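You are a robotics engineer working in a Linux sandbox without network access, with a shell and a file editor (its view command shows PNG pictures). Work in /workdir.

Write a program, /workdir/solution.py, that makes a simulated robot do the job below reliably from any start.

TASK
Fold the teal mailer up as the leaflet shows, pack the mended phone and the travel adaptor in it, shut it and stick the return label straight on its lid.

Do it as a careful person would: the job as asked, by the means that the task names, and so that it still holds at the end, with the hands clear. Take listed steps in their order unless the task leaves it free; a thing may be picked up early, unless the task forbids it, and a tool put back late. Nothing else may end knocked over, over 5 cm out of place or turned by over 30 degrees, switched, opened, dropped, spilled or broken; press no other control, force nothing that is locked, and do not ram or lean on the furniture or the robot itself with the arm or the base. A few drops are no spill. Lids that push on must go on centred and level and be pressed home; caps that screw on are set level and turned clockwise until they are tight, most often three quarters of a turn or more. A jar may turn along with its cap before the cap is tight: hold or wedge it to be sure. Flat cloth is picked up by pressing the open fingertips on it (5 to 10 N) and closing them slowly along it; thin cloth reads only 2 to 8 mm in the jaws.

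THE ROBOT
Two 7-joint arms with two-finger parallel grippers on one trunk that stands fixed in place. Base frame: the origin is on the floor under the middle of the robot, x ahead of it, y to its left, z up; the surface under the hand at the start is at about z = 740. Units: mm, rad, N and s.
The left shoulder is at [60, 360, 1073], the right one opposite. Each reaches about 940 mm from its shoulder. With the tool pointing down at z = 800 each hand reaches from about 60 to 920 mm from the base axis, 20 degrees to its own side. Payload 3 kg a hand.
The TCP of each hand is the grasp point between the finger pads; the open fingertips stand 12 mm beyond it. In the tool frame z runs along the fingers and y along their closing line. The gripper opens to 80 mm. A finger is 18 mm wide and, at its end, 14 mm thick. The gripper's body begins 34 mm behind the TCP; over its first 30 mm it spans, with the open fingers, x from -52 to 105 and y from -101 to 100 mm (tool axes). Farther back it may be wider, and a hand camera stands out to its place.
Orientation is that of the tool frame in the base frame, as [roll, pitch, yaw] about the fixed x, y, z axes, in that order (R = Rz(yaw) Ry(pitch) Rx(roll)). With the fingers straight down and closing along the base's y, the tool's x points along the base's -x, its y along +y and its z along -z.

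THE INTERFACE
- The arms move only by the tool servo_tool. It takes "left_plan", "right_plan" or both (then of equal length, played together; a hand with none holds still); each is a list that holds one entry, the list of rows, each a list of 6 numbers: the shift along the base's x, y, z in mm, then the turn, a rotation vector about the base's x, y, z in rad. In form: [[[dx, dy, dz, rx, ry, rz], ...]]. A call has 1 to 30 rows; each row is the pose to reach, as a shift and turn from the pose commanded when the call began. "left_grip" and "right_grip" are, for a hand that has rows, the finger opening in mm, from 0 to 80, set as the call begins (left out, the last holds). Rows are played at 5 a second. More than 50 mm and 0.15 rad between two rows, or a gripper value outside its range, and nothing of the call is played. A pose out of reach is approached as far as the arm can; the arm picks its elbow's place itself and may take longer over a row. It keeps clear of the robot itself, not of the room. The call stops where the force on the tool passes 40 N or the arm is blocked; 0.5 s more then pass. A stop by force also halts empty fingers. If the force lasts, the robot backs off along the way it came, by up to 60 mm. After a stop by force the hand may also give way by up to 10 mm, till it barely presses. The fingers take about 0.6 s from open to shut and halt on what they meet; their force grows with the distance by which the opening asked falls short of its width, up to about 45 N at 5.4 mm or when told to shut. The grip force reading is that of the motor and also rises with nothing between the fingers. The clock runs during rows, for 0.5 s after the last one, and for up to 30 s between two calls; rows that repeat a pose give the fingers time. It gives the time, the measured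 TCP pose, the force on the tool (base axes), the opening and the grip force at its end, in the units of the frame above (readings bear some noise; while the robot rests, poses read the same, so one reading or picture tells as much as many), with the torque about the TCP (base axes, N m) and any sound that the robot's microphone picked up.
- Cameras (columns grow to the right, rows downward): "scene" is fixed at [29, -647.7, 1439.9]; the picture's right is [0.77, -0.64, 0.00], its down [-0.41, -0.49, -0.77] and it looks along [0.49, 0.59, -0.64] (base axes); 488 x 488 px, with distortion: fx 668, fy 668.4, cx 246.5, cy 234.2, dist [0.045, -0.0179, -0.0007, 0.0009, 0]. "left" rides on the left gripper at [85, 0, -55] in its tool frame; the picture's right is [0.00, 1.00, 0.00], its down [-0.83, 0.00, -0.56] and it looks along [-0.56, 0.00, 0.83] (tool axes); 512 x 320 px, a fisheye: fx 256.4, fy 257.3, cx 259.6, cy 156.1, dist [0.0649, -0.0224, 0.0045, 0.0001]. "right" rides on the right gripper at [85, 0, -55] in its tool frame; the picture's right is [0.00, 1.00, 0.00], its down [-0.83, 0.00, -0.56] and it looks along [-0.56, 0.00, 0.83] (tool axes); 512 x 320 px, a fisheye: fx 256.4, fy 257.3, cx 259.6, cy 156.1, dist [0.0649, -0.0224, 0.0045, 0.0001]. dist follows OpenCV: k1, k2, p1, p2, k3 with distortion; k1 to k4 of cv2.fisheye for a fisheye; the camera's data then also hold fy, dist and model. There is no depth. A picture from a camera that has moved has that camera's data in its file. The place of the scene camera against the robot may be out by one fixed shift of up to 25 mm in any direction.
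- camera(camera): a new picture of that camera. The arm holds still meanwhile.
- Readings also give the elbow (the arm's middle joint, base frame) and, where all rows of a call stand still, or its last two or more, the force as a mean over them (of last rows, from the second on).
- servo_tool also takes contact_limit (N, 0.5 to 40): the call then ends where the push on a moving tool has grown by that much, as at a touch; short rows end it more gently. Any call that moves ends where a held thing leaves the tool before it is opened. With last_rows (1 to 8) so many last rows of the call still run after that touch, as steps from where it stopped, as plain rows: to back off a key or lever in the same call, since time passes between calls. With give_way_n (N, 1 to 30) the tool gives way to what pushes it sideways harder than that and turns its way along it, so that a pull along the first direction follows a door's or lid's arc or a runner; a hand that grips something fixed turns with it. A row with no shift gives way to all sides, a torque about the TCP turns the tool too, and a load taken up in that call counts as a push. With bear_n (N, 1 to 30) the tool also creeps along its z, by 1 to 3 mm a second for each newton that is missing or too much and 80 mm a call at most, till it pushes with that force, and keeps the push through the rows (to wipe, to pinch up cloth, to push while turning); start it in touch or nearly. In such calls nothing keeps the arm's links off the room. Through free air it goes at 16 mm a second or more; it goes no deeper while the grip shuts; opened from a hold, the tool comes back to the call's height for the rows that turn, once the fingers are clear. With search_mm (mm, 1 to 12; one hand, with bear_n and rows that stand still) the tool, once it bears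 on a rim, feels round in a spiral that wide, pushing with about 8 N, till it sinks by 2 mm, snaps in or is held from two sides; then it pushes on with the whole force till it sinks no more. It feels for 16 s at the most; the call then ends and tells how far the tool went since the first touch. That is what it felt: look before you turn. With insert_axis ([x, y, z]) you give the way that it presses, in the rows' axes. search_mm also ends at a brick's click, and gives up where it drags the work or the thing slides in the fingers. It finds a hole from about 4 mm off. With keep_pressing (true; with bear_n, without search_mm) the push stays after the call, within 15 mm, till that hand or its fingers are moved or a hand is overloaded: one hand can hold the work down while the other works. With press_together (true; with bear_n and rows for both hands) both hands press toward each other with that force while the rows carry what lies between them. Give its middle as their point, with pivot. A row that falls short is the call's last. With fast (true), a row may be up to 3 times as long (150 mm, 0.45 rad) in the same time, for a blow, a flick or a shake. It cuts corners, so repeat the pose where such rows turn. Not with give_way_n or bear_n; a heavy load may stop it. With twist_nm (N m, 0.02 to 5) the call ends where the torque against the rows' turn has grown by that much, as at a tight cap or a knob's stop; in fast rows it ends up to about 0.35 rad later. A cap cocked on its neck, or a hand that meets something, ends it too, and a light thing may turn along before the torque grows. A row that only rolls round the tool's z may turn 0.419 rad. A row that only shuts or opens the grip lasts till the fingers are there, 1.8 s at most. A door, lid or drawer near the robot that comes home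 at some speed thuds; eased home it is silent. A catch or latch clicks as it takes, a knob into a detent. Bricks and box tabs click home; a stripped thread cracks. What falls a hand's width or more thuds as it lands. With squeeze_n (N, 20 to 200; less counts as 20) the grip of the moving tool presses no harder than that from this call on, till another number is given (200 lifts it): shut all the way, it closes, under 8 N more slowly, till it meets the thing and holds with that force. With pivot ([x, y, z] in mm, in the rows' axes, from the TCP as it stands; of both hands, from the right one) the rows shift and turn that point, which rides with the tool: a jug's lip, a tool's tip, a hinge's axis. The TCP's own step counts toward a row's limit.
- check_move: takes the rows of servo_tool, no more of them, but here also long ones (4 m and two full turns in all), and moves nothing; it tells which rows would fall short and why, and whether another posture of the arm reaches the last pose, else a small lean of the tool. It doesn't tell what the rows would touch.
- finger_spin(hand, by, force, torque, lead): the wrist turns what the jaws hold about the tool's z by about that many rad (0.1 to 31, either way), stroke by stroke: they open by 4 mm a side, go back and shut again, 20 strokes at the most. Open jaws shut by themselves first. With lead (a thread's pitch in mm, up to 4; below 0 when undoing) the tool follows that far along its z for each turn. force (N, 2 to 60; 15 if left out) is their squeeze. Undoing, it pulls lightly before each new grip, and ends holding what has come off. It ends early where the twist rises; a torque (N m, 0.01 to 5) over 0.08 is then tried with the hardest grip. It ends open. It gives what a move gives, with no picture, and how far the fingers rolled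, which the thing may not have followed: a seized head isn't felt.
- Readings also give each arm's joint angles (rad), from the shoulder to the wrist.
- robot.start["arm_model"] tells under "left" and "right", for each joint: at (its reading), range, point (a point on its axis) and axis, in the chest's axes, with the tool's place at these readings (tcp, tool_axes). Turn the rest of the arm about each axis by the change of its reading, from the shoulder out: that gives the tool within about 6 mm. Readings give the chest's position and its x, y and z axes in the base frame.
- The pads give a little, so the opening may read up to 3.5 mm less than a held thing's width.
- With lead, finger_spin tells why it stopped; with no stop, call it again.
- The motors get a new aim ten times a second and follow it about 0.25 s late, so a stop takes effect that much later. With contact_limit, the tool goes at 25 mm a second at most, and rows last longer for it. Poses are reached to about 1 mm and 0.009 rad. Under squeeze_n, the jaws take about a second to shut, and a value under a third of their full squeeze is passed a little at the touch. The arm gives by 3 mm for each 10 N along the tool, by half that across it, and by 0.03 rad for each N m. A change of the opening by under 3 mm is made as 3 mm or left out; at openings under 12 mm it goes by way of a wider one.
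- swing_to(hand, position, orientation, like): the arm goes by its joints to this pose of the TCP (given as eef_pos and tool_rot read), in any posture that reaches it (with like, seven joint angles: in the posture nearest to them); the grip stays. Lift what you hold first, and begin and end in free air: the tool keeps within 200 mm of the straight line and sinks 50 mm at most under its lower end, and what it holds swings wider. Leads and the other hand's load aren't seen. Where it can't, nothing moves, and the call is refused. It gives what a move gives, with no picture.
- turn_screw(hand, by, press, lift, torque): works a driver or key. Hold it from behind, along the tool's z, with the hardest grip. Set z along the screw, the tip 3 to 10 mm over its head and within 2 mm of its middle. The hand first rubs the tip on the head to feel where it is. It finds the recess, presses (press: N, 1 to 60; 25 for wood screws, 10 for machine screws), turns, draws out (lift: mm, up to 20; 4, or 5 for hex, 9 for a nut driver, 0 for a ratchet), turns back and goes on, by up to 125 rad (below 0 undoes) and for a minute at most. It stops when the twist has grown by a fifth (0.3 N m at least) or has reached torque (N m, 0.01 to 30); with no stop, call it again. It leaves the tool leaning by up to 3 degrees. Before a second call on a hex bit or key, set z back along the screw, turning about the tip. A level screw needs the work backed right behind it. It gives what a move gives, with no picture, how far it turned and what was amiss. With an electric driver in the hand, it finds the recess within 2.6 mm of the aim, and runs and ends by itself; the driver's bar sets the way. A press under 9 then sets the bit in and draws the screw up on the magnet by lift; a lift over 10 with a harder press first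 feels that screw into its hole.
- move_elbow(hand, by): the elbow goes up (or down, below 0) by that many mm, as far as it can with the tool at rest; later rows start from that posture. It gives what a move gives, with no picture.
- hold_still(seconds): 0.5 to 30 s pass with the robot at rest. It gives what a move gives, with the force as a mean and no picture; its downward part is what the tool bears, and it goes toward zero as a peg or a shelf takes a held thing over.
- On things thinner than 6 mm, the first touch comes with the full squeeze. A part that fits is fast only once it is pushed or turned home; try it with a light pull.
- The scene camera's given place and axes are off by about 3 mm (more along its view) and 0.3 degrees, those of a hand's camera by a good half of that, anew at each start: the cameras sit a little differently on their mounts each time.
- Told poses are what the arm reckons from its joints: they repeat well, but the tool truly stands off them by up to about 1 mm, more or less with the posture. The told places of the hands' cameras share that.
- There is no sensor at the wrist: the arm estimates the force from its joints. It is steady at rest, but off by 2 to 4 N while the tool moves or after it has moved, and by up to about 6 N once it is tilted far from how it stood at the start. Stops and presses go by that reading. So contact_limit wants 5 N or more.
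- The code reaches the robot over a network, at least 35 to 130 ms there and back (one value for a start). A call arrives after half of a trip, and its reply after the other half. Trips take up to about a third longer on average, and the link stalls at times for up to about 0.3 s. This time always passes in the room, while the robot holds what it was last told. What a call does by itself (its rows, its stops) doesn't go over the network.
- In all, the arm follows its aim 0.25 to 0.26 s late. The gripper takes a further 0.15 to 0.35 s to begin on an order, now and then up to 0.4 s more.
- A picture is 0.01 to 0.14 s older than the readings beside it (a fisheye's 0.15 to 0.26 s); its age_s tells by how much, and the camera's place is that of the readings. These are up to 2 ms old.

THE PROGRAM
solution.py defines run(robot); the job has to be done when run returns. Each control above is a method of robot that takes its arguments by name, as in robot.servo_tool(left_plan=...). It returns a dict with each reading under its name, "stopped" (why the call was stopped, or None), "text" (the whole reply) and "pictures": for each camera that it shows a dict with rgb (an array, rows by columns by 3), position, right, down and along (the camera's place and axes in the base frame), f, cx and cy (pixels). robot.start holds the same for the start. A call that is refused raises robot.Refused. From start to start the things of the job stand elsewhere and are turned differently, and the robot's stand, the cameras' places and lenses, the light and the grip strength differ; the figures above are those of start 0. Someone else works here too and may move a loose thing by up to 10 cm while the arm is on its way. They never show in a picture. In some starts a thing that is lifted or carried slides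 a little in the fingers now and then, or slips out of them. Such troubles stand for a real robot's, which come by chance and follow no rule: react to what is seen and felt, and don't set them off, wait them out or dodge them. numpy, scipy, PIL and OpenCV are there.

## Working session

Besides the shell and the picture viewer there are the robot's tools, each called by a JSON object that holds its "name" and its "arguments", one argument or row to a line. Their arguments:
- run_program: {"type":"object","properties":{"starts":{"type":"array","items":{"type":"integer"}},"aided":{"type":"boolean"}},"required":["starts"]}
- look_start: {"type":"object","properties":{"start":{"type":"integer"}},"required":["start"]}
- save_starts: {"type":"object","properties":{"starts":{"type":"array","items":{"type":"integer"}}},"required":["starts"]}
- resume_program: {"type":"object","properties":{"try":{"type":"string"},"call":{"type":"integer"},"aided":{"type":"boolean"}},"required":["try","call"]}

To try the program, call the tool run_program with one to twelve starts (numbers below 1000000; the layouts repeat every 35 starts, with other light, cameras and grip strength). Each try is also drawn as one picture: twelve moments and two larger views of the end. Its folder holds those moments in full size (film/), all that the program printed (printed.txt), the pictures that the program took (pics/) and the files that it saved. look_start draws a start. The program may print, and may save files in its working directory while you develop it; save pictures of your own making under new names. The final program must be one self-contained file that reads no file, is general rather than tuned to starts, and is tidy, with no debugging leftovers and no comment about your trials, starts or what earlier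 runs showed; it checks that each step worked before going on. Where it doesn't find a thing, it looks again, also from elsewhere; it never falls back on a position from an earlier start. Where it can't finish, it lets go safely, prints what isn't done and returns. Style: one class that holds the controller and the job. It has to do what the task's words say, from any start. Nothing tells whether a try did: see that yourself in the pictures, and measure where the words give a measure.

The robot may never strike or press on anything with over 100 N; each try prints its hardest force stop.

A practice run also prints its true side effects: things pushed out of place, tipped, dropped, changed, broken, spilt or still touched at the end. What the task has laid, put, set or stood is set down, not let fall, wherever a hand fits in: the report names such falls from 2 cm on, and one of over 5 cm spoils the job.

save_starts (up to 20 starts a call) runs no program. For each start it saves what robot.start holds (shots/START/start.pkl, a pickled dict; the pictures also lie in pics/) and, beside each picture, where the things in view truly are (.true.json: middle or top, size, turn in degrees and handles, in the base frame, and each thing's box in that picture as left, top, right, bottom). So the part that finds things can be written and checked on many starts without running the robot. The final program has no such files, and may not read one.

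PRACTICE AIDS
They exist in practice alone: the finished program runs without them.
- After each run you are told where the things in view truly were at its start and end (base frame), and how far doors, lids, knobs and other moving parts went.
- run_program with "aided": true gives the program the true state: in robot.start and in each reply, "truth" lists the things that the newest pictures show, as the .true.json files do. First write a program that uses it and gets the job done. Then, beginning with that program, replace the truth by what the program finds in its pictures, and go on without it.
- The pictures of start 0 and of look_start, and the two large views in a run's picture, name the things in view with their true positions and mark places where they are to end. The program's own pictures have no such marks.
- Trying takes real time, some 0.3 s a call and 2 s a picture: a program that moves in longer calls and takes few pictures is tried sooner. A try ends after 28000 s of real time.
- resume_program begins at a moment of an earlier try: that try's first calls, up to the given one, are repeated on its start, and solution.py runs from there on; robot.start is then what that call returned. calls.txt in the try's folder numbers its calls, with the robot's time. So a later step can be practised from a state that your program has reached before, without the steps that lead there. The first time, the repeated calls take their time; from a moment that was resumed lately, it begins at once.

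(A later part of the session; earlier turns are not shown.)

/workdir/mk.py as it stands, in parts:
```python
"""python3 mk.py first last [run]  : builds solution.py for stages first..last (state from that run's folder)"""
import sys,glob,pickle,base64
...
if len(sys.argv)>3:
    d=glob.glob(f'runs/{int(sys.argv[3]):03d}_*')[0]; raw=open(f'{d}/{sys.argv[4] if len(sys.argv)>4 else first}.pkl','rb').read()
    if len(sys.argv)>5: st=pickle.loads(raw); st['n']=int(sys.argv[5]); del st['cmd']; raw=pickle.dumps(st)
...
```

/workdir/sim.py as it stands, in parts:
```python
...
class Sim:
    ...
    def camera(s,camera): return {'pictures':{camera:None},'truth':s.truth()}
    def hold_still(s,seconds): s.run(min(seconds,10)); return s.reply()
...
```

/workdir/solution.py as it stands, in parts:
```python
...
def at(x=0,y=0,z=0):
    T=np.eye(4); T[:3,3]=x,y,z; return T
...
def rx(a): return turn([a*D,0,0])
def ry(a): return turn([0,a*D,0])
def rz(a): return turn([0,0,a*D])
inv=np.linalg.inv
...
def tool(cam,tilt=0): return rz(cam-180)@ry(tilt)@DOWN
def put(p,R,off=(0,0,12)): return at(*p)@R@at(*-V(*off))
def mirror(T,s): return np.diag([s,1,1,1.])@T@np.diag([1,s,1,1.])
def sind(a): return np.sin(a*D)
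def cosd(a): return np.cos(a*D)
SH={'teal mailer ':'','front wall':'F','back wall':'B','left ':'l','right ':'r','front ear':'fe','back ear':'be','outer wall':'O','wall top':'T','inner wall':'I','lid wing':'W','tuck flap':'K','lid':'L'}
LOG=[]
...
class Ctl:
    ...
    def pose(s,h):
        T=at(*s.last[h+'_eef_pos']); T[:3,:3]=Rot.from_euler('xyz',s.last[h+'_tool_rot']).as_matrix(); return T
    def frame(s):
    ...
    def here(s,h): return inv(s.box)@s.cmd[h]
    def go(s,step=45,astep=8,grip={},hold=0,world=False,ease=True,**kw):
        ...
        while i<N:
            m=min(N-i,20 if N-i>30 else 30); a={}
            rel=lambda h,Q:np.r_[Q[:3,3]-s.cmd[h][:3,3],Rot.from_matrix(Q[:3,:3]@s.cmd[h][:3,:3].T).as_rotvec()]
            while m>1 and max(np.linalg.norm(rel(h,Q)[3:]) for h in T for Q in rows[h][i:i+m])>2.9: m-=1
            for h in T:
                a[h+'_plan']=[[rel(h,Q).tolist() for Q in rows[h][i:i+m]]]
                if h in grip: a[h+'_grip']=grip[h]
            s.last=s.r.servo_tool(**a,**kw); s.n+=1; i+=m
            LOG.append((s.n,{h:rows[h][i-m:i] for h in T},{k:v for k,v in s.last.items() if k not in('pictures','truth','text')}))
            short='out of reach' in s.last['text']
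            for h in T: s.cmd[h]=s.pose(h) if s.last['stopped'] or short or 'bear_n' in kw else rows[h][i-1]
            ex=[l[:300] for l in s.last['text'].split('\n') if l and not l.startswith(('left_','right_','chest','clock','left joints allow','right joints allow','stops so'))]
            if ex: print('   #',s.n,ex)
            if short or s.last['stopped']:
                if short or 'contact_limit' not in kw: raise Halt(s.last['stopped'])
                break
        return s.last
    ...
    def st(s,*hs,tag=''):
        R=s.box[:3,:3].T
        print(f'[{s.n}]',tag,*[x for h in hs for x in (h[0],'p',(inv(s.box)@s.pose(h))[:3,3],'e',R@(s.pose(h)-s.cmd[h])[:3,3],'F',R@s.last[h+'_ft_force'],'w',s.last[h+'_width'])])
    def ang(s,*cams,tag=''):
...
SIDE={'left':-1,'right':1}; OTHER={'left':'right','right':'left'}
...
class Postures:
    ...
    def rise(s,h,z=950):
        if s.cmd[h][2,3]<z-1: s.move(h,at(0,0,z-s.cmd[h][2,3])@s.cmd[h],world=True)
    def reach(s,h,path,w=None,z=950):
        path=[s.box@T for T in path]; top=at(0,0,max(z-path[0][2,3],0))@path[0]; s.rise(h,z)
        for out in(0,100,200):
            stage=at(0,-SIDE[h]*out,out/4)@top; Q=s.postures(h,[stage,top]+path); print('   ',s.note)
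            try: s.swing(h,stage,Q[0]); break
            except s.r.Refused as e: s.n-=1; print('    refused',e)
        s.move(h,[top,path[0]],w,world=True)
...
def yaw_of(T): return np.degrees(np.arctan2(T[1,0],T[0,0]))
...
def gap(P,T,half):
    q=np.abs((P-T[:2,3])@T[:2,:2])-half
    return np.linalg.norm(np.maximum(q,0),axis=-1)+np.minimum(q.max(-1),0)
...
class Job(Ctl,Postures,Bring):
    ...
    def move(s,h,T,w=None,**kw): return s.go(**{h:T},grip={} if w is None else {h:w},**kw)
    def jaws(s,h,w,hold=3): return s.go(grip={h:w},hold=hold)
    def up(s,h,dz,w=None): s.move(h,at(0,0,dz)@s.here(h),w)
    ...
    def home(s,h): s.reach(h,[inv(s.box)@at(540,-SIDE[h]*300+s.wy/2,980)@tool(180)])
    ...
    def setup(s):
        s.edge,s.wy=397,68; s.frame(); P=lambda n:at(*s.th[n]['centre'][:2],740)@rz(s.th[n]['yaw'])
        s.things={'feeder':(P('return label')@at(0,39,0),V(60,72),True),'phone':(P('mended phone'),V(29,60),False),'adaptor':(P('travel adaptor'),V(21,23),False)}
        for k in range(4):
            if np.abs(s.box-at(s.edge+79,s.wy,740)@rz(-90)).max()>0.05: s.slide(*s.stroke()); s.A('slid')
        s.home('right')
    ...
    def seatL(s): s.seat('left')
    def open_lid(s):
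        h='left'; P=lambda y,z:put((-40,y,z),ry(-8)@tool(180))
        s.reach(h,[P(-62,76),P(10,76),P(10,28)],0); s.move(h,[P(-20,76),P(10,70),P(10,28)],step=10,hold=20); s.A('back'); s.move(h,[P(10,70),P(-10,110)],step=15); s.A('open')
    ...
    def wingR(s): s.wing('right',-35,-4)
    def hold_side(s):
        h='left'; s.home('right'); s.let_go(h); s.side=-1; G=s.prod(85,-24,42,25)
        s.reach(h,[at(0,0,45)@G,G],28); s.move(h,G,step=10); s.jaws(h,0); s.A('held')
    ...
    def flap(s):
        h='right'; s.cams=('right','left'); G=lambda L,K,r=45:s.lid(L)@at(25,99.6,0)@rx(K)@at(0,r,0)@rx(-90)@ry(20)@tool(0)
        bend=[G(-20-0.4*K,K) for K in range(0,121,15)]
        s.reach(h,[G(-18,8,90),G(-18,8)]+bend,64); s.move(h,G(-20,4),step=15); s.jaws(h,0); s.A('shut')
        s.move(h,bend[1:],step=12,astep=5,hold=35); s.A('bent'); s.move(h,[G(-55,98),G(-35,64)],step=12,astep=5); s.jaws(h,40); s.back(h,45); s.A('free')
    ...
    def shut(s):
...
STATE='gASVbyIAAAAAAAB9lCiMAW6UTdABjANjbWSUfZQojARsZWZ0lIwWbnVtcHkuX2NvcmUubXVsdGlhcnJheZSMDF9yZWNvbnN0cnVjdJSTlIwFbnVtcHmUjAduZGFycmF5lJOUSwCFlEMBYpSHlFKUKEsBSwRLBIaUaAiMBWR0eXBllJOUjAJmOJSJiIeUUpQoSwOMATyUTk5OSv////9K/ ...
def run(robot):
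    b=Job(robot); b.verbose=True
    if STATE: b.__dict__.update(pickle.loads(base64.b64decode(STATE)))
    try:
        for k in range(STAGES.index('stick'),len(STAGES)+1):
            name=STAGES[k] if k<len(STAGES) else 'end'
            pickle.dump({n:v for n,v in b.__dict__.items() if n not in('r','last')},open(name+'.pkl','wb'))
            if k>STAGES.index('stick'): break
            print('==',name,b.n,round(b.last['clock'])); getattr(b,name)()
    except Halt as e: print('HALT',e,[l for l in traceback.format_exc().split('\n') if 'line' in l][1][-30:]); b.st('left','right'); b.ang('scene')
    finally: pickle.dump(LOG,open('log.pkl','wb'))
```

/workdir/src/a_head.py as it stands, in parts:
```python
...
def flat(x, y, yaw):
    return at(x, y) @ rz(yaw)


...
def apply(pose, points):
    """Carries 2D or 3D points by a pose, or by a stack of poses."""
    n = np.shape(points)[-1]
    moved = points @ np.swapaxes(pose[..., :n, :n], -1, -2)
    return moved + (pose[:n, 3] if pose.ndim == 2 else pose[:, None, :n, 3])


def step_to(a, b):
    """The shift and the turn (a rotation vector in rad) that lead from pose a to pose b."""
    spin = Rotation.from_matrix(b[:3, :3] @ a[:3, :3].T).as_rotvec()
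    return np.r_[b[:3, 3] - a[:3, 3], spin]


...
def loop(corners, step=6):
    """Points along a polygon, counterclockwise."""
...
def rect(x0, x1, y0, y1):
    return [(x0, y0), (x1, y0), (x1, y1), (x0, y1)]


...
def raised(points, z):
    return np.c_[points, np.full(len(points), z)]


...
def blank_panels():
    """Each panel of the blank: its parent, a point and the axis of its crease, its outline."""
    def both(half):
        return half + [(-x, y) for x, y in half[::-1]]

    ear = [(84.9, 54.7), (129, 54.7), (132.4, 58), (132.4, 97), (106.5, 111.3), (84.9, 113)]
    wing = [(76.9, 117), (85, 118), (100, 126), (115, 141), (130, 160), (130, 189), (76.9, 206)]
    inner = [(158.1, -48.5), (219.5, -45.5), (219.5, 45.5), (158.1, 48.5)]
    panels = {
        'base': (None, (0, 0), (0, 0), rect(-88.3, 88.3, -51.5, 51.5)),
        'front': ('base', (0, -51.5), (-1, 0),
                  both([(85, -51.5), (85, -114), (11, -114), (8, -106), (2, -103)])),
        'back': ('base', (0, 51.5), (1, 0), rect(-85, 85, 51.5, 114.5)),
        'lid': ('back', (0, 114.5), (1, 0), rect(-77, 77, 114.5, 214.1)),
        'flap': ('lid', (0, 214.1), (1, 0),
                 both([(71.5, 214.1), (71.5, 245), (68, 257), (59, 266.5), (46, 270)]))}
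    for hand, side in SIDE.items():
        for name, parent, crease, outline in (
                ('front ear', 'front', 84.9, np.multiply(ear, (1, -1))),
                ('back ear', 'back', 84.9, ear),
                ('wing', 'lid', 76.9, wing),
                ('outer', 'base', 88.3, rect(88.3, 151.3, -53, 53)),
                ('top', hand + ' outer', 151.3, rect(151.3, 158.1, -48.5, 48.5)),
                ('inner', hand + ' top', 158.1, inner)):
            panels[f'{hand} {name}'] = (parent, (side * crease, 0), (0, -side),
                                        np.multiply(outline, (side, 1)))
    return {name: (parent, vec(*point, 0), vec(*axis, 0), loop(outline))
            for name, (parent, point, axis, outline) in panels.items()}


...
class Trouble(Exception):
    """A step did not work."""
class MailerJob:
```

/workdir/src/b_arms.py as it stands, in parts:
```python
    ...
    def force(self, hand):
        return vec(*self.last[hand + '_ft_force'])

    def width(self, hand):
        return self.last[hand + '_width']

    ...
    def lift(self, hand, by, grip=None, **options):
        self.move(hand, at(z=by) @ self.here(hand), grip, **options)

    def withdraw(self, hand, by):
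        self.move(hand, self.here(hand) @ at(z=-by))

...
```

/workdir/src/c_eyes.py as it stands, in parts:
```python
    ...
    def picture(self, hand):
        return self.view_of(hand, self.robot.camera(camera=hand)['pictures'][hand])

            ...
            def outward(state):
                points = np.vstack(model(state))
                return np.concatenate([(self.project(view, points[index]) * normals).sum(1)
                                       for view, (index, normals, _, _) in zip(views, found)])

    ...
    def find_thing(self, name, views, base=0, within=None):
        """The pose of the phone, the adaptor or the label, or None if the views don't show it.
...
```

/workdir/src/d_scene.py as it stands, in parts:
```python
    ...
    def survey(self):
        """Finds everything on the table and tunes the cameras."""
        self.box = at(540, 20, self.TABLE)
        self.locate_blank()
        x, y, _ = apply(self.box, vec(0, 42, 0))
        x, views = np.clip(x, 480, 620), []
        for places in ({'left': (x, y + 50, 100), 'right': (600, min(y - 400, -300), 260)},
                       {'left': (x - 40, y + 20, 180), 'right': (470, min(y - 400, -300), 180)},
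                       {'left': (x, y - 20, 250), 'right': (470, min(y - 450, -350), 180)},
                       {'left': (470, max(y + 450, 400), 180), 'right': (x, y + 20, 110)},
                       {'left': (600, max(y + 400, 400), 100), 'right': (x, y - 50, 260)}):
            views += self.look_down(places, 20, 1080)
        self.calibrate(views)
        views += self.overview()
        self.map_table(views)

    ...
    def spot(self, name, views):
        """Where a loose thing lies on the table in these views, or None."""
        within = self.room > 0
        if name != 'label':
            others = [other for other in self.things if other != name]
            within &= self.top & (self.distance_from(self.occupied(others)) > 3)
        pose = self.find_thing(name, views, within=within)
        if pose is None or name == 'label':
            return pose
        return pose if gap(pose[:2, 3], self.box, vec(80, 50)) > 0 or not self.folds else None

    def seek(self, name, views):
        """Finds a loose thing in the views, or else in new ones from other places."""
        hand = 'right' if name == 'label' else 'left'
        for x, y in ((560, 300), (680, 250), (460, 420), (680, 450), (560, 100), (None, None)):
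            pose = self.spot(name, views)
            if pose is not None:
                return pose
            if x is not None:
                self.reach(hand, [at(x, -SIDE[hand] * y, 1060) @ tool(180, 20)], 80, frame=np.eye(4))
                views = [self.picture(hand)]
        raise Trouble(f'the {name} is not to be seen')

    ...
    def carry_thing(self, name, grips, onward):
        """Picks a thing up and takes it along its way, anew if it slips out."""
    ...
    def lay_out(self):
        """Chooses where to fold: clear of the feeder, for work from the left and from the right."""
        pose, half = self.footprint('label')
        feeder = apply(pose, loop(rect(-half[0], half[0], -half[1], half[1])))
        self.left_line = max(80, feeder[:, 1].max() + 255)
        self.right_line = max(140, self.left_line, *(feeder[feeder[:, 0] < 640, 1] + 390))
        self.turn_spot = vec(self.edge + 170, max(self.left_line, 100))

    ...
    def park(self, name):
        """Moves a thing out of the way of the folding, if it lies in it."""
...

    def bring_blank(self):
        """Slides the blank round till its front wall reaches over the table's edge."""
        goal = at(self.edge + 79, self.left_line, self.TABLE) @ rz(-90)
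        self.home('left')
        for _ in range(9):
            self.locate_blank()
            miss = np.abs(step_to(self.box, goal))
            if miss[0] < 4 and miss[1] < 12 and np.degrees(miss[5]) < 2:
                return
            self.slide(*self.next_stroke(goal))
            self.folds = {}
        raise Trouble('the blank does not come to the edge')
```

```bash
cd /workdir && python3 - <<'E'
s=open('src/d_scene.py').read()
a=s.index("        pose = self.find_thing(name, views, within=within)"); b=s.index("    def seek(")
s=s[:a]+"        return self.find_thing(name, views, within=within)\n\n"+s[b:]
open('src/d_scene.py','w').write(s)
E
cat > src/e_job.py <<'E'
    # ---------------------------------------------------------------- holding the mailer

    def look(self, hand, **doubts):
        """Measures the mailer with a free hand's camera, from that hand's side.

        Folds that have just been made are given as (likely angle, doubt); side_ is that side.
        """
        doubts = {name.replace('side_', hand + '_').replace('_', ' '): value
                  for name, value in doubts.items()}
        self.folds.update({name: angle for name, (angle, _) in doubts.items()})
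        for place in (at(150, 20, 215), at(130, 50, 270)):
            self.reach(hand, [mirror(place @ tool(0, 12), SIDE[hand])])
            if self.measure([self.picture(hand)], {name: d for name, (_, d) in doubts.items()}):
                return
        raise Trouble('the mailer does not look as it should')

    def demand(self, name, low, high):
        if not low <= self.folds[name] <= high:
            raise Trouble(f'the {name} panel stands at {self.folds[name]:.0f} degrees')

    def check_pinch(self, hand, low=1.2, high=5.5):
        if not low < self.width(hand) < high:
            raise Trouble(f'the {hand} hand has missed the card')

    def pin(self, hand, pose, force):
        """Presses the card onto the table with shut fingertips."""
        self.reach(hand, [at(z=9) @ pose], 0)
        free = self.force(hand)[2]
        self.move(hand, at(z=-1.5) @ pose, step=3)
        deeper = np.clip((force - self.force(hand)[2] + free) / 3, 0, 5)
        self.move(hand, at(z=-1.5 - deeper) @ pose, step=1.5)

    @staticmethod
    def on_front(x, angle, up, camera=0, lean=0):
        """A grip on the front wall at that angle, x toward the left and up from its crease."""
        return (at(0, -51.5, 1.5) @ rz(180) @ rx(angle) @ at(x, up) @ rx(-90) @ ry(lean)
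                @ tool(camera))

    def front_grip(self, hand, x, lean, up=46, angle=90):
        return mirror(self.on_front(x, angle, up, lean=lean), -SIDE[hand])

    def hold_front(self, hand, grip, opening, then=()):
        """Pinches the front wall from above; a wide opening also gathers it when it leans out."""
        wide = at(y=-14 * (opening > 50)) @ grip
        self.reach(hand, [at(z=50) @ wide, grip, *then], opening)
        self.move(hand, at(z=-4) @ wide, step=20)
        self.move(hand, [at(z=-2) @ wide, at(z=-1) @ grip], 0, step=5, hold=2)
        self.check_pinch(hand)
        self.folds['front'] = 90

    def let_go(self, hand):
        self.jaws(hand, 30)
        self.move(hand, [at(0, -8, 30) @ self.here(hand), at(0, -40, 70) @ self.here(hand)])

    def shift_to(self, x, y):
        """The motion, in its own frame, that sets the mailer square at a place."""
        return inv(self.box) @ at(x, y, self.TABLE) @ rz(-90)

    def drag(self, hand, y):
        shift = self.shift_to(530, y)
        self.move(hand, shift @ self.here(hand), step=20, load=True)
        self.box = self.box @ shift

    @staticmethod
    def prod(hand, x, y, z, front=0, out=0):
        """Fingertips at a point on that hand's side, leaning to the front and outward."""
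        return mirror(put((x, y, z), ry(out) @ rx(front) @ tool(270)), SIDE[hand])

    # ---------------------------------------------------------------- folding

    def fold_front(self):
        """Takes the front wall where it reaches over the edge and creases it."""
        hand = 'right'

        def grip(angle):
            return self.on_front(-50, angle, 52.5, 180)

        def under(out, z):
            return put((50, -114 - out, 1.5 + z), at(*-grip(50)[:3, 3]) @ grip(50), (0, 22, -10))

        self.pin('left', put((-70, 10, 0), tool(0, 30), (-9, 0, 12)), 16)
        self.reach(hand, [under(45, 60), under(45, -7), grip(50), grip(115)], 44)
        self.move(hand, [under(45, -7), under(2, -7)], step=20)
        self.move(hand, grip(50), step=10)
        self.jaws(hand, 0)
        self.check_pinch(hand)
        self.home('left')
        self.move(hand, [grip(a) for a in range(49, 125, 5)], turn_step=6)
        self.move(hand, [grip(a) for a in range(120, 79, -10)])
        self.move(hand, at(y=50) @ grip(80))
        self.box = self.box @ at(y=50)
        self.move(hand, [grip(73), grip(66)])
        self.jaws(hand, 30)
        self.withdraw(hand, 60)
        self.look(hand, front=(56, 12))
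        self.demand('front', 35, 90)

    def fold_back(self):
        """Tips the base up about the back wall's crease while the lid stays on the table."""
        hand, other = 'right', 'left'

        def grip(tip, angle, y=0, z=-2):
            return (at(0, y + 51.5, z + 1.5) @ rx(-tip) @ at(0, -51.5, -1.5)
                    @ self.front_grip(hand, 64, 20, angle=angle))

        swing = [grip(*way) for way in ((10, 84, 2), (20, 78, 2), (32, 68, 3), (45, 57, 3),
                                        (58, 46, 4), (70, 36, 4), (82, 26, 4), (95, 15, 4),
                                        (108, 5, 4))]
        press = [grip(*way) for way in ((118, 1, 14), (128, 0, 22), (139, 0, 29))]
        shift = self.shift_to(max(self.edge - 30, 430), self.left_line)
        self.hold_front(hand, self.front_grip(hand, 64, 20, angle=88), 66,
                        shift @ np.array([grip(0, 84)] + swing + press))
        self.move(hand, shift @ grip(0, 84, 0, 0), step=25, load=True)
        self.box = self.box @ shift
        self.pin(other, mirror(put((45, 195, 0), rx(-12) @ tool(0, -20), (9, 0, 12)), -1), 20)
        self.move(hand, swing, step=12, turn_step=6, load=True)
        self.lift(other, 20)
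        self.move(other, [at(*way) @ self.here(other) for way in ((-60, 30, 10), (-140, 30, 100))])
        self.home(other)
        self.move(hand, press, step=12, turn_step=6, load=True)
        self.last = self.robot.hold_still(seconds=9)
        self.box = self.box @ at(y=25)
        self.move(hand, [grip(130, 4), grip(115, 12), grip(100, 20), grip(85, 29, 0, 2),
                         grip(72, 36, 0, 5)], step=20, load=True)
        shift = self.shift_to(530, self.left_line)
        down = [grip(tip, 90 - 0.75 * tip, 0, 5) for tip in range(72, -1, -12)]
        self.move(hand, shift @ np.array(down + [grip(0, 91, 0, -1)]), step=25, load=True)
        self.box = self.box @ shift
        self.look(other, back=(69, 10), lid=(0, 8))
        self.demand('back', 50, 95)

    def fold_ears(self, hand):
        """Turns both ears of a side in, and pushes them on till they stay."""
        def pinch(end, angle):
            crease = at(0, 51.5 * end, 1.5) @ rx(-2 * (end > 0)) @ at(84.9) @ rz(-end * angle)
            attitude = ry(36) @ tool(0) if end > 0 else ry(3) @ tool(180)
            return mirror(crease @ put((34, 0, 30), attitude), SIDE[hand])

        def push(end, x, z=28):
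            return self.prod(hand, x, 3 + 24 * end, z, 12, 20)

        for end, above, opening in ((-1, at(z=55), 30), (1, at(SIDE[hand] * 55, 0, 40), 46)):
            self.reach(hand, [above @ pinch(end, 0)] + [pinch(end, a) for a in (0, 45, 90)]
                       + [push(end, 41)], opening)
            self.move(hand, pinch(end, 0), step=15)
            self.jaws(hand, 0)
            self.check_pinch(hand)
            self.move(hand, [pinch(end, angle) for angle in range(10, 91, 10)], turn_step=6)
            self.jaws(hand, 26)
            self.move(hand, [push(end, 72), push(end, 41)], step=8, hold=25)
            self.move(hand, [push(end, 74), push(end, 90, 85)], step=20)
        self.folds.update({hand + ' front ear': 83, hand + ' back ear': 82})

    def left_ears(self):
        self.fold_ears('left')
        self.hold_front('left', self.front_grip('left', 58, 17), 40)
        self.let_go('right')

    def right_ears(self):
        self.rise('right', 950)
        self.drag('left', self.right_line)
        self.look('right')
        self.fold_ears('right')

    def raise_side(self, hand):
        """Lifts the mailer a little, slips the fingers under its side flap and creases it up."""
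        other, held = OTHER[hand], self.here(OTHER[hand])

        def tips(*ways):
            return [mirror(put(way, rx(40) @ tool(90)), SIDE[hand]) for way in ways]

        self.reach(hand, tips((208, -70, 70), (205, -20, 30), (131, -30, 98)), 0, 900)
        self.go({hand: tips((208, -70, 32)), other: at(0, 15, 62) @ held}, step=15)
        self.move(hand, tips((208, -15, 30), (206, -15, 42)), step=15)
        self.go({hand: tips((203, -30, 48)), other: held}, step=15)
        self.move(hand, tips((195, -30, 58), (179, -30, 74), (157, -30, 90), (131, -30, 98),
                             (104, -30, 98)), step=15, hold=20)
        self.move(hand, tips((131, -30, 98), (165, -30, 80), (175, -85, 80), (175, -85, 150)),
                  step=25)
        self.check_pinch(other)
        self.look(hand, side_outer=(45, 10))
        self.demand(hand + ' outer', 28, 80)

    def raise_right(self):
        self.raise_side('right')

    def clamp_left(self):
        """Gathers the front and back walls upright in the left jaws and presses the mailer down."""
        hand, bear = 'left', dict(bear_n=20, insert_axis=[0, 0, -1])

        def wedge(angle, roll):
            corner = apply(at(-88, 51.5, 1.5) @ rx(angle - 90), vec(0, -38, 50.8))
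            return put(corner, rx(-roll) @ mirror(ry(78) @ tool(180), -1), (-9, -45, 0))

        self.hold_front('right', self.front_grip('right', 35, 0), 40)
        self.let_go(hand)
        self.look(hand)
        self.reach(hand, [at(-50, 0, 8) @ wedge(64, 16), at(z=8) @ wedge(64, 16), wedge(90, 0)], 62)
        self.move(hand, at(z=7) @ wedge(64, 16), step=15)
        self.move(hand, [wedge(a, 16) for a in range(64, 91, 2)] + [wedge(90, 0)],
                  step=3, turn_step=3, hold=3, **bear)
        self.move(hand, at(0, 3, -1.5) @ self.here(hand), 46, hold=6, keep_pressing=True, **bear)
        self.let_go('right')
        self.look('right', back=(89, 4))
        self.demand('back', 82, 97)

    def roll_side(self, hand):
        """Rolls a side flap over the ears and presses its tab into the slot."""
        def push(x, z, out=0):
            return self.prod(hand, x, -10, z, 4, out)

        def astride(x, z):
            return self.prod(hand, x, -10, z)

        self.reach(hand, [push(225, 45, 35), push(131, 98), push(73, 64), push(85, 22)], 0)
        self.move(hand, [push(195, 55, 35), push(165, 80, 28), push(135, 97, 14), push(106, 100)],
                  step=15)
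        self.move(hand, [push(92, 98), push(78, 92), push(73, 76)], step=8)
        self.move(hand, push(73, 66), step=4)
        self.clicked = False
        self.move(hand, astride(73, 64), 60, step=2, hold=3)
        self.move(hand, astride(73, 28), step=6)
        for opening, x in ((36, 78), (20, 82), (0, 85)):
            self.move(hand, astride(x, 28), opening, step=2, hold=4)
        self.check_pinch(hand, 6, 14)
        self.move(hand, astride(85, 28), 14, hold=4)
        self.move(hand, astride(84.5, 20), step=2)
        self.move(hand, astride(85, 20), 10, hold=5)
        for z in (17, 14, 11):
            self.move(hand, astride(85, z), step=1.5)
        self.move(hand, astride(85, 22), 30, hold=3)
        self.lift(hand, 70)
        self.folds.update({f'{hand} {name}': 90 for name in
                           ('outer', 'top', 'inner', 'front ear', 'back ear')}, back=90)

    def roll_right(self):
        self.roll_side('right')
        self.aim['left'] = self.pose('left')
        clamp = self.here('left')
        self.move('left', at(0, -3, 3) @ clamp, 58, hold=3)
        self.move('left', [at(-30, -3, 12) @ clamp, at(-60, -3, 60) @ clamp])
        self.home('left')
        self.look('right', side_outer=(90, 8), side_inner=(90, 8))
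        self.demand('right outer', 84, 96)

    def raise_left(self):
        self.hold_front('right', self.front_grip('right', 58, 17, 50), 40)
        self.drag('right', self.left_line)
        self.raise_side('left')

    def roll_left(self):
        self.roll_side('left')
        self.look('left', side_outer=(90, 8), side_inner=(90, 8))
        self.demand('left outer', 84, 96)

    # ---------------------------------------------------------------- packing

    def open_lid(self):
        """Bends the lid back with the hand's body, to make room for packing."""
        def tips(*ways):
            return [put((-40, y, z), ry(-8) @ tool(180)) for y, z in ways]

        self.reach('left', tips((-62, 76), (10, 76), (10, 28)), 0)
        self.move('left', tips((-20, 76), (10, 70), (10, 28)), step=10, hold=20)
        self.move('left', tips((10, 70), (-10, 110)), step=15)
        self.look('left', lid=(-44, 10))
        self.demand('lid', -80, -25)

    def pack(self, name, grips, way, base):
        """Carries a thing into the box and sees that it lies there, base above the table."""
        way = [at(-170, 0, 50) @ way[0], at(z=60) @ way[0]] + way
        self.carry_thing(name, grips, lambda grip: list(self.box @ np.array(way)))
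        self.look('left', lid=(-46, 10))
        self.reach('left', [at(-70, -10, 170) @ tool(180, 5)], 80)
        seen = self.find_thing(name, [self.picture('left')], base,
                               gap(self.grid, self.box, vec(80, 50)) < 0)
        if seen is None:
            raise Trouble(f'the {name} is not to be seen in the box')
        self.things[name] = seen

    def pack_phone(self):
        grip = put((-47, 0, 6), ry(-12) @ tool(180))
        self.pack('phone', [rz(a) @ grip for a in (90, 270)],
                  [put((x, 0, z), ry(4) @ tool(180)) for x, z in ((-72, 88), (-50, 74), (-50, 37))], 3)

    def pack_adaptor(self):
        self.pack('adaptor', [put((0, 0, 13), tool(a)) for a in range(0, 360, 90)],
                  [put((-35, 11, z), tool(180)) for z in (85, 50, 33)], 19)

    # ---------------------------------------------------------------- shutting

    @staticmethod
    def lid(angle):
        """The lid's frame (y up the lid, z out of its inside), 0 upright and 90 shut."""
        return at(0, 51.5, 64.5) @ rx(90 + angle)

    def fold_wing(self, hand, leaning):
        """Sweeps a wing over with one finger from behind and squeezes it onto the lid."""
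        crease = at(76.9, 58) @ rz(-90)
        attitude = self.lid(-4) @ crease @ rz(18) @ rx(-90) @ tool(180)
        attitude[:3, 3] = 0
        finger = (0, np.sign(attitude[:3, 1] @ self.lid(-4)[:3, 2]) * 35, 12)

        def tip(angle, out, ahead):
            return mirror(put(apply(self.lid(angle) @ crease, vec(0, out, ahead)), attitude, finger),
                          SIDE[hand])

        path = [tip(leaning, 75, -16), tip(leaning, 33, -16), tip((leaning - 4) / 2, 33, -5)]
        path += [tip(-4, *way) for way in ((33, 5), (24, 22), (8, 32), (-8, 33), (-22, 30))]
        self.reach(hand, path, 56)
        self.move(hand, path[1:4], step=12)
        self.move(hand, path[4:], step=8)
        self.move(hand, tip(-4, -22, 33), 0, hold=40)
        self.jaws(hand, 64)
        self.withdraw(hand, 70)
        self.folds.update({hand + ' wing': 100, 'lid': -22})

    def square_wing(self, hand):
        """Pinches a wing square to the lid."""
        pinch = self.prod(hand, 77, 52, 133, 12)
        self.reach(hand, [at(0, -8, 40) @ pinch, pinch], 44)
        self.move(hand, pinch, step=15)
        self.move(hand, pinch, 0, hold=3)
        self.check_pinch(hand)
        self.jaws(hand, 44)
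        self.move(hand, at(0, -8, 40) @ pinch, step=15)
        self.folds[hand + ' wing'] = 90

    def left_wing(self):
        self.fold_wing('left', -52)
        self.square_wing('left')

    def right_wing(self):
        self.let_go('right')
        self.home('right')
        self.look('left', lid=(-24, 10))
        self.hold_front('left', self.front_grip('left', 35, 0, 53), 36)
        self.fold_wing('right', -35)

    def hold_side(self):
        """Changes to a hold on the left wall, out of the way of the lid and its flap."""
        hand = 'left'
        self.home('right')
        self.let_go(hand)
        self.look(hand, lid=(-22, 10))
        grip = self.prod(hand, 85, -24, 42, 25)
        self.reach(hand, [at(z=45) @ grip, grip], 28)
        self.move(hand, grip, step=10)
        self.jaws(hand, 0)
        self.check_pinch(hand, 6, 14)
        self.square_wing('right')

    def fold_flap(self):
        hand = 'right'

        def grip(lid, flap, up=45):
            return (self.lid(lid) @ at(25, 99.6) @ rx(flap) @ at(y=up) @ rx(-90) @ ry(20) @ tool(0))

        bend = [grip(-20 - 0.4 * flap, flap) for flap in range(0, 121, 15)]
        self.reach(hand, [grip(-18, 8, 90), grip(-18, 8)] + bend, 64)
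        self.move(hand, grip(-20, 4), step=15)
        self.jaws(hand, 0)
        self.check_pinch(hand)
        self.move(hand, bend[1:], step=12, turn_step=5, hold=35)
        self.move(hand, [grip(-55, 98), grip(-35, 64)], step=12, turn_step=5)
        self.jaws(hand, 40)
        self.withdraw(hand, 45)

    def shut_lid(self):
        """Takes lid and flap as a gable between open jaws, steers the flap in and presses home."""
        hand = 'right'

        def finger(point, lean, offset):
            return put(point, rx(lean) @ ry(8) @ tool(0), (0, offset, 12))

        def on_flap(lid, flap, up, off):
            return apply(self.lid(lid) @ at(15, 99.6) @ rx(flap), vec(0, up, -1.5 - off))

        def sweep(lid, flap, off=0):
            over = lid + flap > 90
            return finger(on_flap(lid, flap, 49 - 11 * over, off), 0, 45 - 12 * over)

        def gable(lid, lean, opening=38, flap=119):
            a = np.radians(lid - lean)
            b = np.radians(180 - flap) - a
            depth = (38 - 1.5 / np.cos(a) - 1.5 / np.cos(b)) / (np.tan(a) + np.tan(b))
            return finger(on_flap(lid, flap, depth / np.cos(b) + 1.5 * np.tan(b), 0), lean,
                          opening / 2)

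        def press(lid, opening=62):
            return finger(apply(self.lid(lid), vec(15, 68, -1.5)), 30, -opening / 2)

        self.move(hand, at(z=40) @ sweep(-35, 66, 8), 64)
        self.move(hand, [sweep(-35, 66, 8), sweep(-26, 78), sweep(-18, 90)], step=8)
        self.move(hand, [sweep(-20, 105), sweep(-25, 115)], step=6)
        self.move(hand, [gable(-12, -8, 64, 118), gable(0, -12, 64)], step=5)
        for opening in (50, 38):
            self.move(hand, gable(0, -12, opening), opening, step=3, hold=2)
        self.jaws('left', 28)
        self.move('left', [at(*way) @ self.here('left') for way in ((0, -10, 32), (-70, -50, 60))],
                  step=20)
        self.home('left')
        for lids in ((10, 20, 30), (40, 50), (56, 62)):
            self.move(hand, [gable(lid, max(lid - 30, lid / 2 - 12)) for lid in lids],
                      step=8, turn_step=4)
        self.move(hand, press(65, 50), 50, step=3)
        self.move(hand, press(70), 62, step=3)
        self.move(hand, [press(78), press(86)], step=4)
        self.move(hand, press(91), step=1.5)
        self.move(hand, press(96), step=1, hold=40)
        self.lift(hand, 60)
        self.folds['flap'] = 88
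        self.look(hand, lid=(90, 8))
        self.demand('lid', 85, 97)

    # ---------------------------------------------------------------- the label

    @staticmethod
    def on_label(bend, opening=0, out=2, z=0, tilt=0):
        """A pinch on the label's near left corner, in the frame of the label lying flat.

        Its near third is bent up by bend, and the rest is tilted up about its far edge.
        """
        tab = 21.3 + out
        return put((-36, 32 - 42.7 * cosd(tilt) - tab * cosd(bend),
                    z + 42.7 * sind(tilt) + tab * sind(bend)), rx(42) @ tool(0), (0, opening / 2, 1))

    def take_label(self):
        """Bends the label's free corner up, pinches it and twists it off the liner."""
        hand, pinch = 'right', self.on_label
        for _ in range(4):
            self.reach(hand, [self.things['label'] @ at(10, -80, 200) @ tool(270, 10)], 80,
                       frame=np.eye(4))
            self.things['label'] = self.seek('label', [self.picture(hand)])
            frame = self.things['label'] @ at(z=THINGS['label'][2])
            self.reach(hand, [pinch(0, 26, 30, 40), pinch(0, 26, 24, -5), pinch(45)], 26, frame=frame)
            seen = self.fit_thing('label', [self.picture(hand)], self.things['label'])
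            if seen is not None and norm(step_to(seen, self.things['label'])[:2]) < 4:
                break
        self.move(hand, [pinch(0, 26, 24, -5), pinch(0, 26, 0, -5)], step=10, frame=frame)
        self.move(hand, [pinch(bend, 26, bend / 30) for bend in (0, 15, 30, 43)], step=3, frame=frame)
        free = self.force(hand)
        self.move(hand, pinch(45, 12, 1), 12, step=3, frame=frame)
        self.move(hand, pinch(48), 0, step=2, hold=4, frame=frame)
        middle = at(*pinch(48)[:3, 3])
        for twist in (3, 3, 4, 5, 3, 6, 4, 7):
            for y, z in ((-5, 2), (-3, 8), (-3, 14)):
                self.move(hand, at(0, y, z) @ middle @ ry(twist) @ inv(middle) @ pinch(48),
                          step=2, turn_step=2, hold=3, frame=frame)
                if z > 2 and norm(self.force(hand) - free) > 6.5:
                    break
            else:
                self.move(hand, at(0, -10, 60) @ pinch(48), step=15, frame=frame)
                return
            self.move(hand, at(0, 1, -1) @ pinch(48), step=3, frame=frame)
        raise Trouble('the label does not come off')

    def label_offset(self, place):
        """How the label that is being laid lies against its place, as the left camera sees it."""
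        outline = raised(loop(rect(-44, 44, -10, 32), 3), 0)
        x, share, _ = self.fit(
            [self.picture('left')],
            lambda x: [apply(place @ flat(*x[:3]) @ at(y=32) @ rx(-12 - x[3]) @ at(y=-32), outline)],
            (6, 6, 8, 4), 'bright', (12, 9, 6, 4, 3, 3))
        if share < 0.3:
            raise Trouble('the label is not in the hand')
        return flat(*x[:3])

    def stick_label(self):
        """Lays the label on the lid, tacks it with the left hand and presses all of it on."""
        hand, other = 'right', 'left'

        def lay(*tilts):
            return [self.on_label(48, tilt=tilt) for tilt in tilts]

        def tack(x, y, z):
            return put((x, y, z), rx(-30) @ tool(90), (9, 0, 12))

        place = frame = self.box @ at(20, 1, 64.5)
        self.reach(hand, [at(z=50) @ lay(52)[0], *lay(0)], frame=frame)
        self.reach(other, [at(35, 110, 150) @ tool(270, 34)], 80, frame=place)
        for last in (False, False, True):
            self.move(hand, at(z=6) @ lay(52)[0], step=15, frame=frame)
            self.move(hand, lay(52, 40, 30, 20, 10), step=4, frame=frame)
            offset = self.label_offset(place)
            if last or (norm(offset[:2, 3]) < 3.5 and abs(yaw_of(offset)) < 1.5):
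                break
            self.move(hand, lay(30, 52), step=8, frame=frame)
            frame = place @ inv(offset) @ inv(place) @ frame
        self.move(hand, lay(4), step=4, frame=frame)
        self.move(other, at(-130, 110, 170) @ tool(270, 10), frame=place)
        self.reach(other, [tack(-110, 90, 70), tack(-20, 40, 30), tack(-20, 24, 0)], 0, frame=place)
        self.move(other, [tack(-20, 40, 30), tack(-20, 24, 8)], step=15, frame=place)
        self.move(other, tack(-20, 24, -3), step=2, hold=3, frame=place)
        self.move(hand, self.on_label(48, 8, 4, 1, 4), 8, step=2, hold=3, frame=frame)
        self.move(hand, self.on_label(48, 8, 22, 1, 4), step=3, frame=frame)
        clear = self.on_label(48, 8, 60, 1, 4)
        self.move(hand, [clear, at(150, -20, 30) @ clear], frame=frame)
        self.home(hand)
        self.lift(other, 30)
        self.move(other, put((0, 0, 12), tool(90)), step=20, frame=place)
        for y, way in ((21, 1), (0, -1), (-21, 1)):
            for x in (-29 * way, 0, 29 * way):
                self.move(other, put((x, y, 5), tool(90)), step=12, frame=place)
                self.move(other, put((x, y, y / 25 - 4), tool(90)), step=2.5, hold=1, frame=place)
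                self.lift(other, 9)
        self.look(other, lid=(90, 8))
        self.demand('lid', 85, 97)
        base = at(20, 1, 64.5 - THINGS['label'][2])
        seen = self.fit_thing('label', [self.picture(other)], self.box @ base)
        if seen is None or abs(yaw_of(inv(self.box) @ seen)) > 5:
            raise Trouble('the label does not lie straight on the lid')
        self.home(other)

    def clear_table(self):
        self.lay_out()
        for name in sorted(('phone', 'adaptor'), key=lambda name: -self.things[name][0, 3]):
            self.park(name)

    STEPS = ['survey', 'clear_table', 'bring_blank', 'fold_front', 'fold_back', 'left_ears',
             'right_ears', 'raise_right', 'clamp_left', 'roll_right', 'raise_left', 'roll_left',
             'open_lid', 'pack_phone', 'pack_adaptor', 'left_wing', 'right_wing', 'hold_side',
             'fold_flap', 'shut_lid', 'take_label', 'stick_label']
E
cat > dev.py <<'E'

import pickle,base64,traceback,os,time
np.set_printoptions(precision=1,suppress=True,linewidth=200)
LONG={'front':'front wall','back':'back wall','lid':'lid','flap':'tuck flap'}
for _h in SIDE: LONG.update({_h+' front ear':_h+' front ear',_h+' back ear':_h+' back ear',_h+' wing':_h+' lid wing',_h+' outer':_h+' outer wall',_h+' top':_h+' wall top',_h+' inner':_h+' inner wall'})
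TRUE={'phone':'mended phone','adaptor':'travel adaptor','label':'return label'}
class Spy:
    def __init__(s,r,job): s.r=r; s.job=job; s.start=r.start; s.Refused=r.Refused
    def __getattr__(s,name):
        def call(**kw):
            j=s.job
            try: out=getattr(s.r,name)(**kw)
            except s.Refused as e: j.log('refused',name,str(e)[:80]); raise
            j.n+=1
            for t in out.get('truth') or []: j.th[t['name']]=dict(t,n=j.n)
            ex=[l[:200] for l in out['text'].split('\n') if l and not l.startswith(('left_','right_','chest','clock','left joints allow','right joints allow','stops so'))]
            if name!='camera':
                if ex: j.log('#',ex)
                j.calls.append((j.n,name,{h:(j.box,out[h+'_eef_pos'],out[h+'_tool_rot'],out[h+'_ft_force'],out[h+'_width']) for h in SIDE if h+'_plan' in kw or kw.get('hand')==h},sys._getframe(1).f_back and [f.name+':'+str(f.lineno) for f in traceback.extract_stack() if f.name not in('go','move','call','run','jaws','lift')][-2:]))
            return out
        return call
import sys
class Dev(MailerJob):
    def log(s,*a): print(f'[{s.n}]',*a,file=LOGF,flush=True)
    def view_of(s,hand,picture):
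        v=super().view_of(hand,picture); v.raw=(hand,picture,s.last and {k:x for k,x in s.last.items() if k not in('pictures','truth','text')}); v.n=s.n; return v
    def keep(s,kind,views,**kw):
        pickle.dump(dict(kind=kind,step=s.step,views=[v.raw for v in views],box=s.box,folds=dict(s.folds),mount=dict(s.mount),truth=dict(s.th),things=dict(s.things),**kw),open(f'see_{s.n:03d}_{kind}.pkl','wb'))
    def err(s,P,name):
        t=s.th.get(name)
        if P is None or not t: return 'none'
        T=at(*t['centre'][:2],740)@rz(t['yaw']); d=inv(T)@P; m={'mended phone':180,'travel adaptor':90}.get(name,360)
        return '(%.1f %.1f %.1f)'%(*d[:2,3],(yaw_of(d)+m/2)%m-m/2)+('' if t['n']>=s.n-1 else 'old')
    def fit(s,*a,**k):
        r=super().fit(*a,**k); s.share=r[1]; return r
    def measure(s,views,doubts=None):
        s.keep('measure',views,doubts=doubts); e0=s.err(s.box,'teal mailer'); ok=super().measure(views,doubts); o=[]
        for n,l in LONG.items():
            t=s.th.get('teal mailer '+l)
            if t and t['n']>=s.n-1 and (abs(t['now']-s.folds.get(n,0))>4 or n in(doubts or {})): o.append(f"{n}={s.folds.get(n,0):.0f}/{t['now']:.0f}")
        s.log('measure',ok,f'{s.share:.2f}',e0,'->',s.err(s.box,'teal mailer'),*o); return ok
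    def find_blank(s,views):
        p=super().find_blank(views); s.log('blank',f'{s.share:.2f}',s.err(p,'teal mailer'),None if p is None else (p[:2,3],round(yaw_of(p)))); return p
    def calibrate(s,views):
        s.keep('calibrate',views); super().calibrate(views); s.log('calibrated',f'{s.share:.2f}',s.err(s.box,'teal mailer'),*[m[:3,3] for m in s.mount.values()])
    def map_table(s,views):
        s.keep('map',views); super().map_table(views); s.log('edge %.0f end %.0f'%(s.edge,s.end))
    def fit_thing(s,name,views,pose):
        if len(views)==1: s.keep(name,views,pose=pose)
        p=super().fit_thing(name,views,pose); s.log(name,f'{s.share:.2f}',s.err(p,TRUE[name]),pose[:2,3]); return p
    def label_offset(s,place):
        p=super().label_offset(place); s.log('label offset',f'{s.share:.2f}',p[:2,3],round(yaw_of(p),1),s.err(place@p,'return label')); return p
    def posture_for(s,hand,path):
        r=super().posture_for(hand,path)
        if r[1]<0.75 and sys._getframe(1).f_code.co_name=='reach': s.log('posture',hand,round(r[1],2))
        return r
def run(robot):
    global LOGF; LOGF=open('log.txt','w'); j=Dev(robot); j.n=0; j.th={}; j.calls=[]
    if STATE: j.__dict__.update(pickle.loads(base64.b64decode(STATE)))
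    j.robot=Spy(robot,j); j.calls=[]; S=j.STEPS; t0=time.time()
    try:
        for k in range(S.index(FIRST),len(S)+1):
            j.step=S[k] if k<len(S) else 'end'
            pickle.dump({n:v for n,v in j.__dict__.items() if n not in('robot','last','grid','calls')},open(j.step+'.pkl','wb'))
            if k>S.index(LAST): print('DONE'); break
            j.log('==',j.step,round(j.last['clock']),round(time.time()-t0)); getattr(j,j.step)()
    except Trouble as e:
        print('TROUBLE',j.step,j.n,e,[f'{f.name}:{f.lineno}' for f in traceback.extract_tb(e.__traceback__)][1:4])
        for c in('scene','left','right'): j.robot.camera(camera=c)
    finally: pickle.dump(j.calls,open('calls.pkl','wb'))
E
cat > mk2.py <<'E'
"""python3 mk2.py first last [run_folder [pklname]] : dev build"""
import sys,glob,pickle,base64,zlib
first,last=sys.argv[1:3]; src=''.join(open(f).read() for f in sorted(glob.glob('src/*.py'))); state=None
if len(sys.argv)>3:
    d=glob.glob(f'runs/*{sys.argv[3]}')[0]; raw=open(f'{d}/{sys.argv[4] if len(sys.argv)>4 else first}.pkl','rb').read()
    state=base64.b64encode(zlib.compress(raw)).decode(); print('resume',d.split('/')[1],'call',pickle.loads(raw)['n'],len(state))
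open('solution.py','w').write(src+open('dev.py').read().replace('base64.b64decode(STATE)','__import__("zlib").decompress(base64.b64decode(STATE))')+f'\nFIRST,LAST={first!r},{last!r}\nSTATE={state!r}\n')
E
python3 mk2.py survey survey && python3 -c "
exec(open('solution.py').read()); print(-np.sign(tool(0)[1,1]), np.round(MailerJob.on_front(-50,50,52.5,180),2))" && python3 -m pyflakes solution.py 2>&1 | head
```

```text
1.0 [[  1.   -0.    0.   50. ]
 [ -0.   -0.8   0.6 -85.2]
 [  0.   -0.6  -0.8  41.7]
 [  0.    0.    0.    1. ]]
python3.13: No module named pyflakes
```

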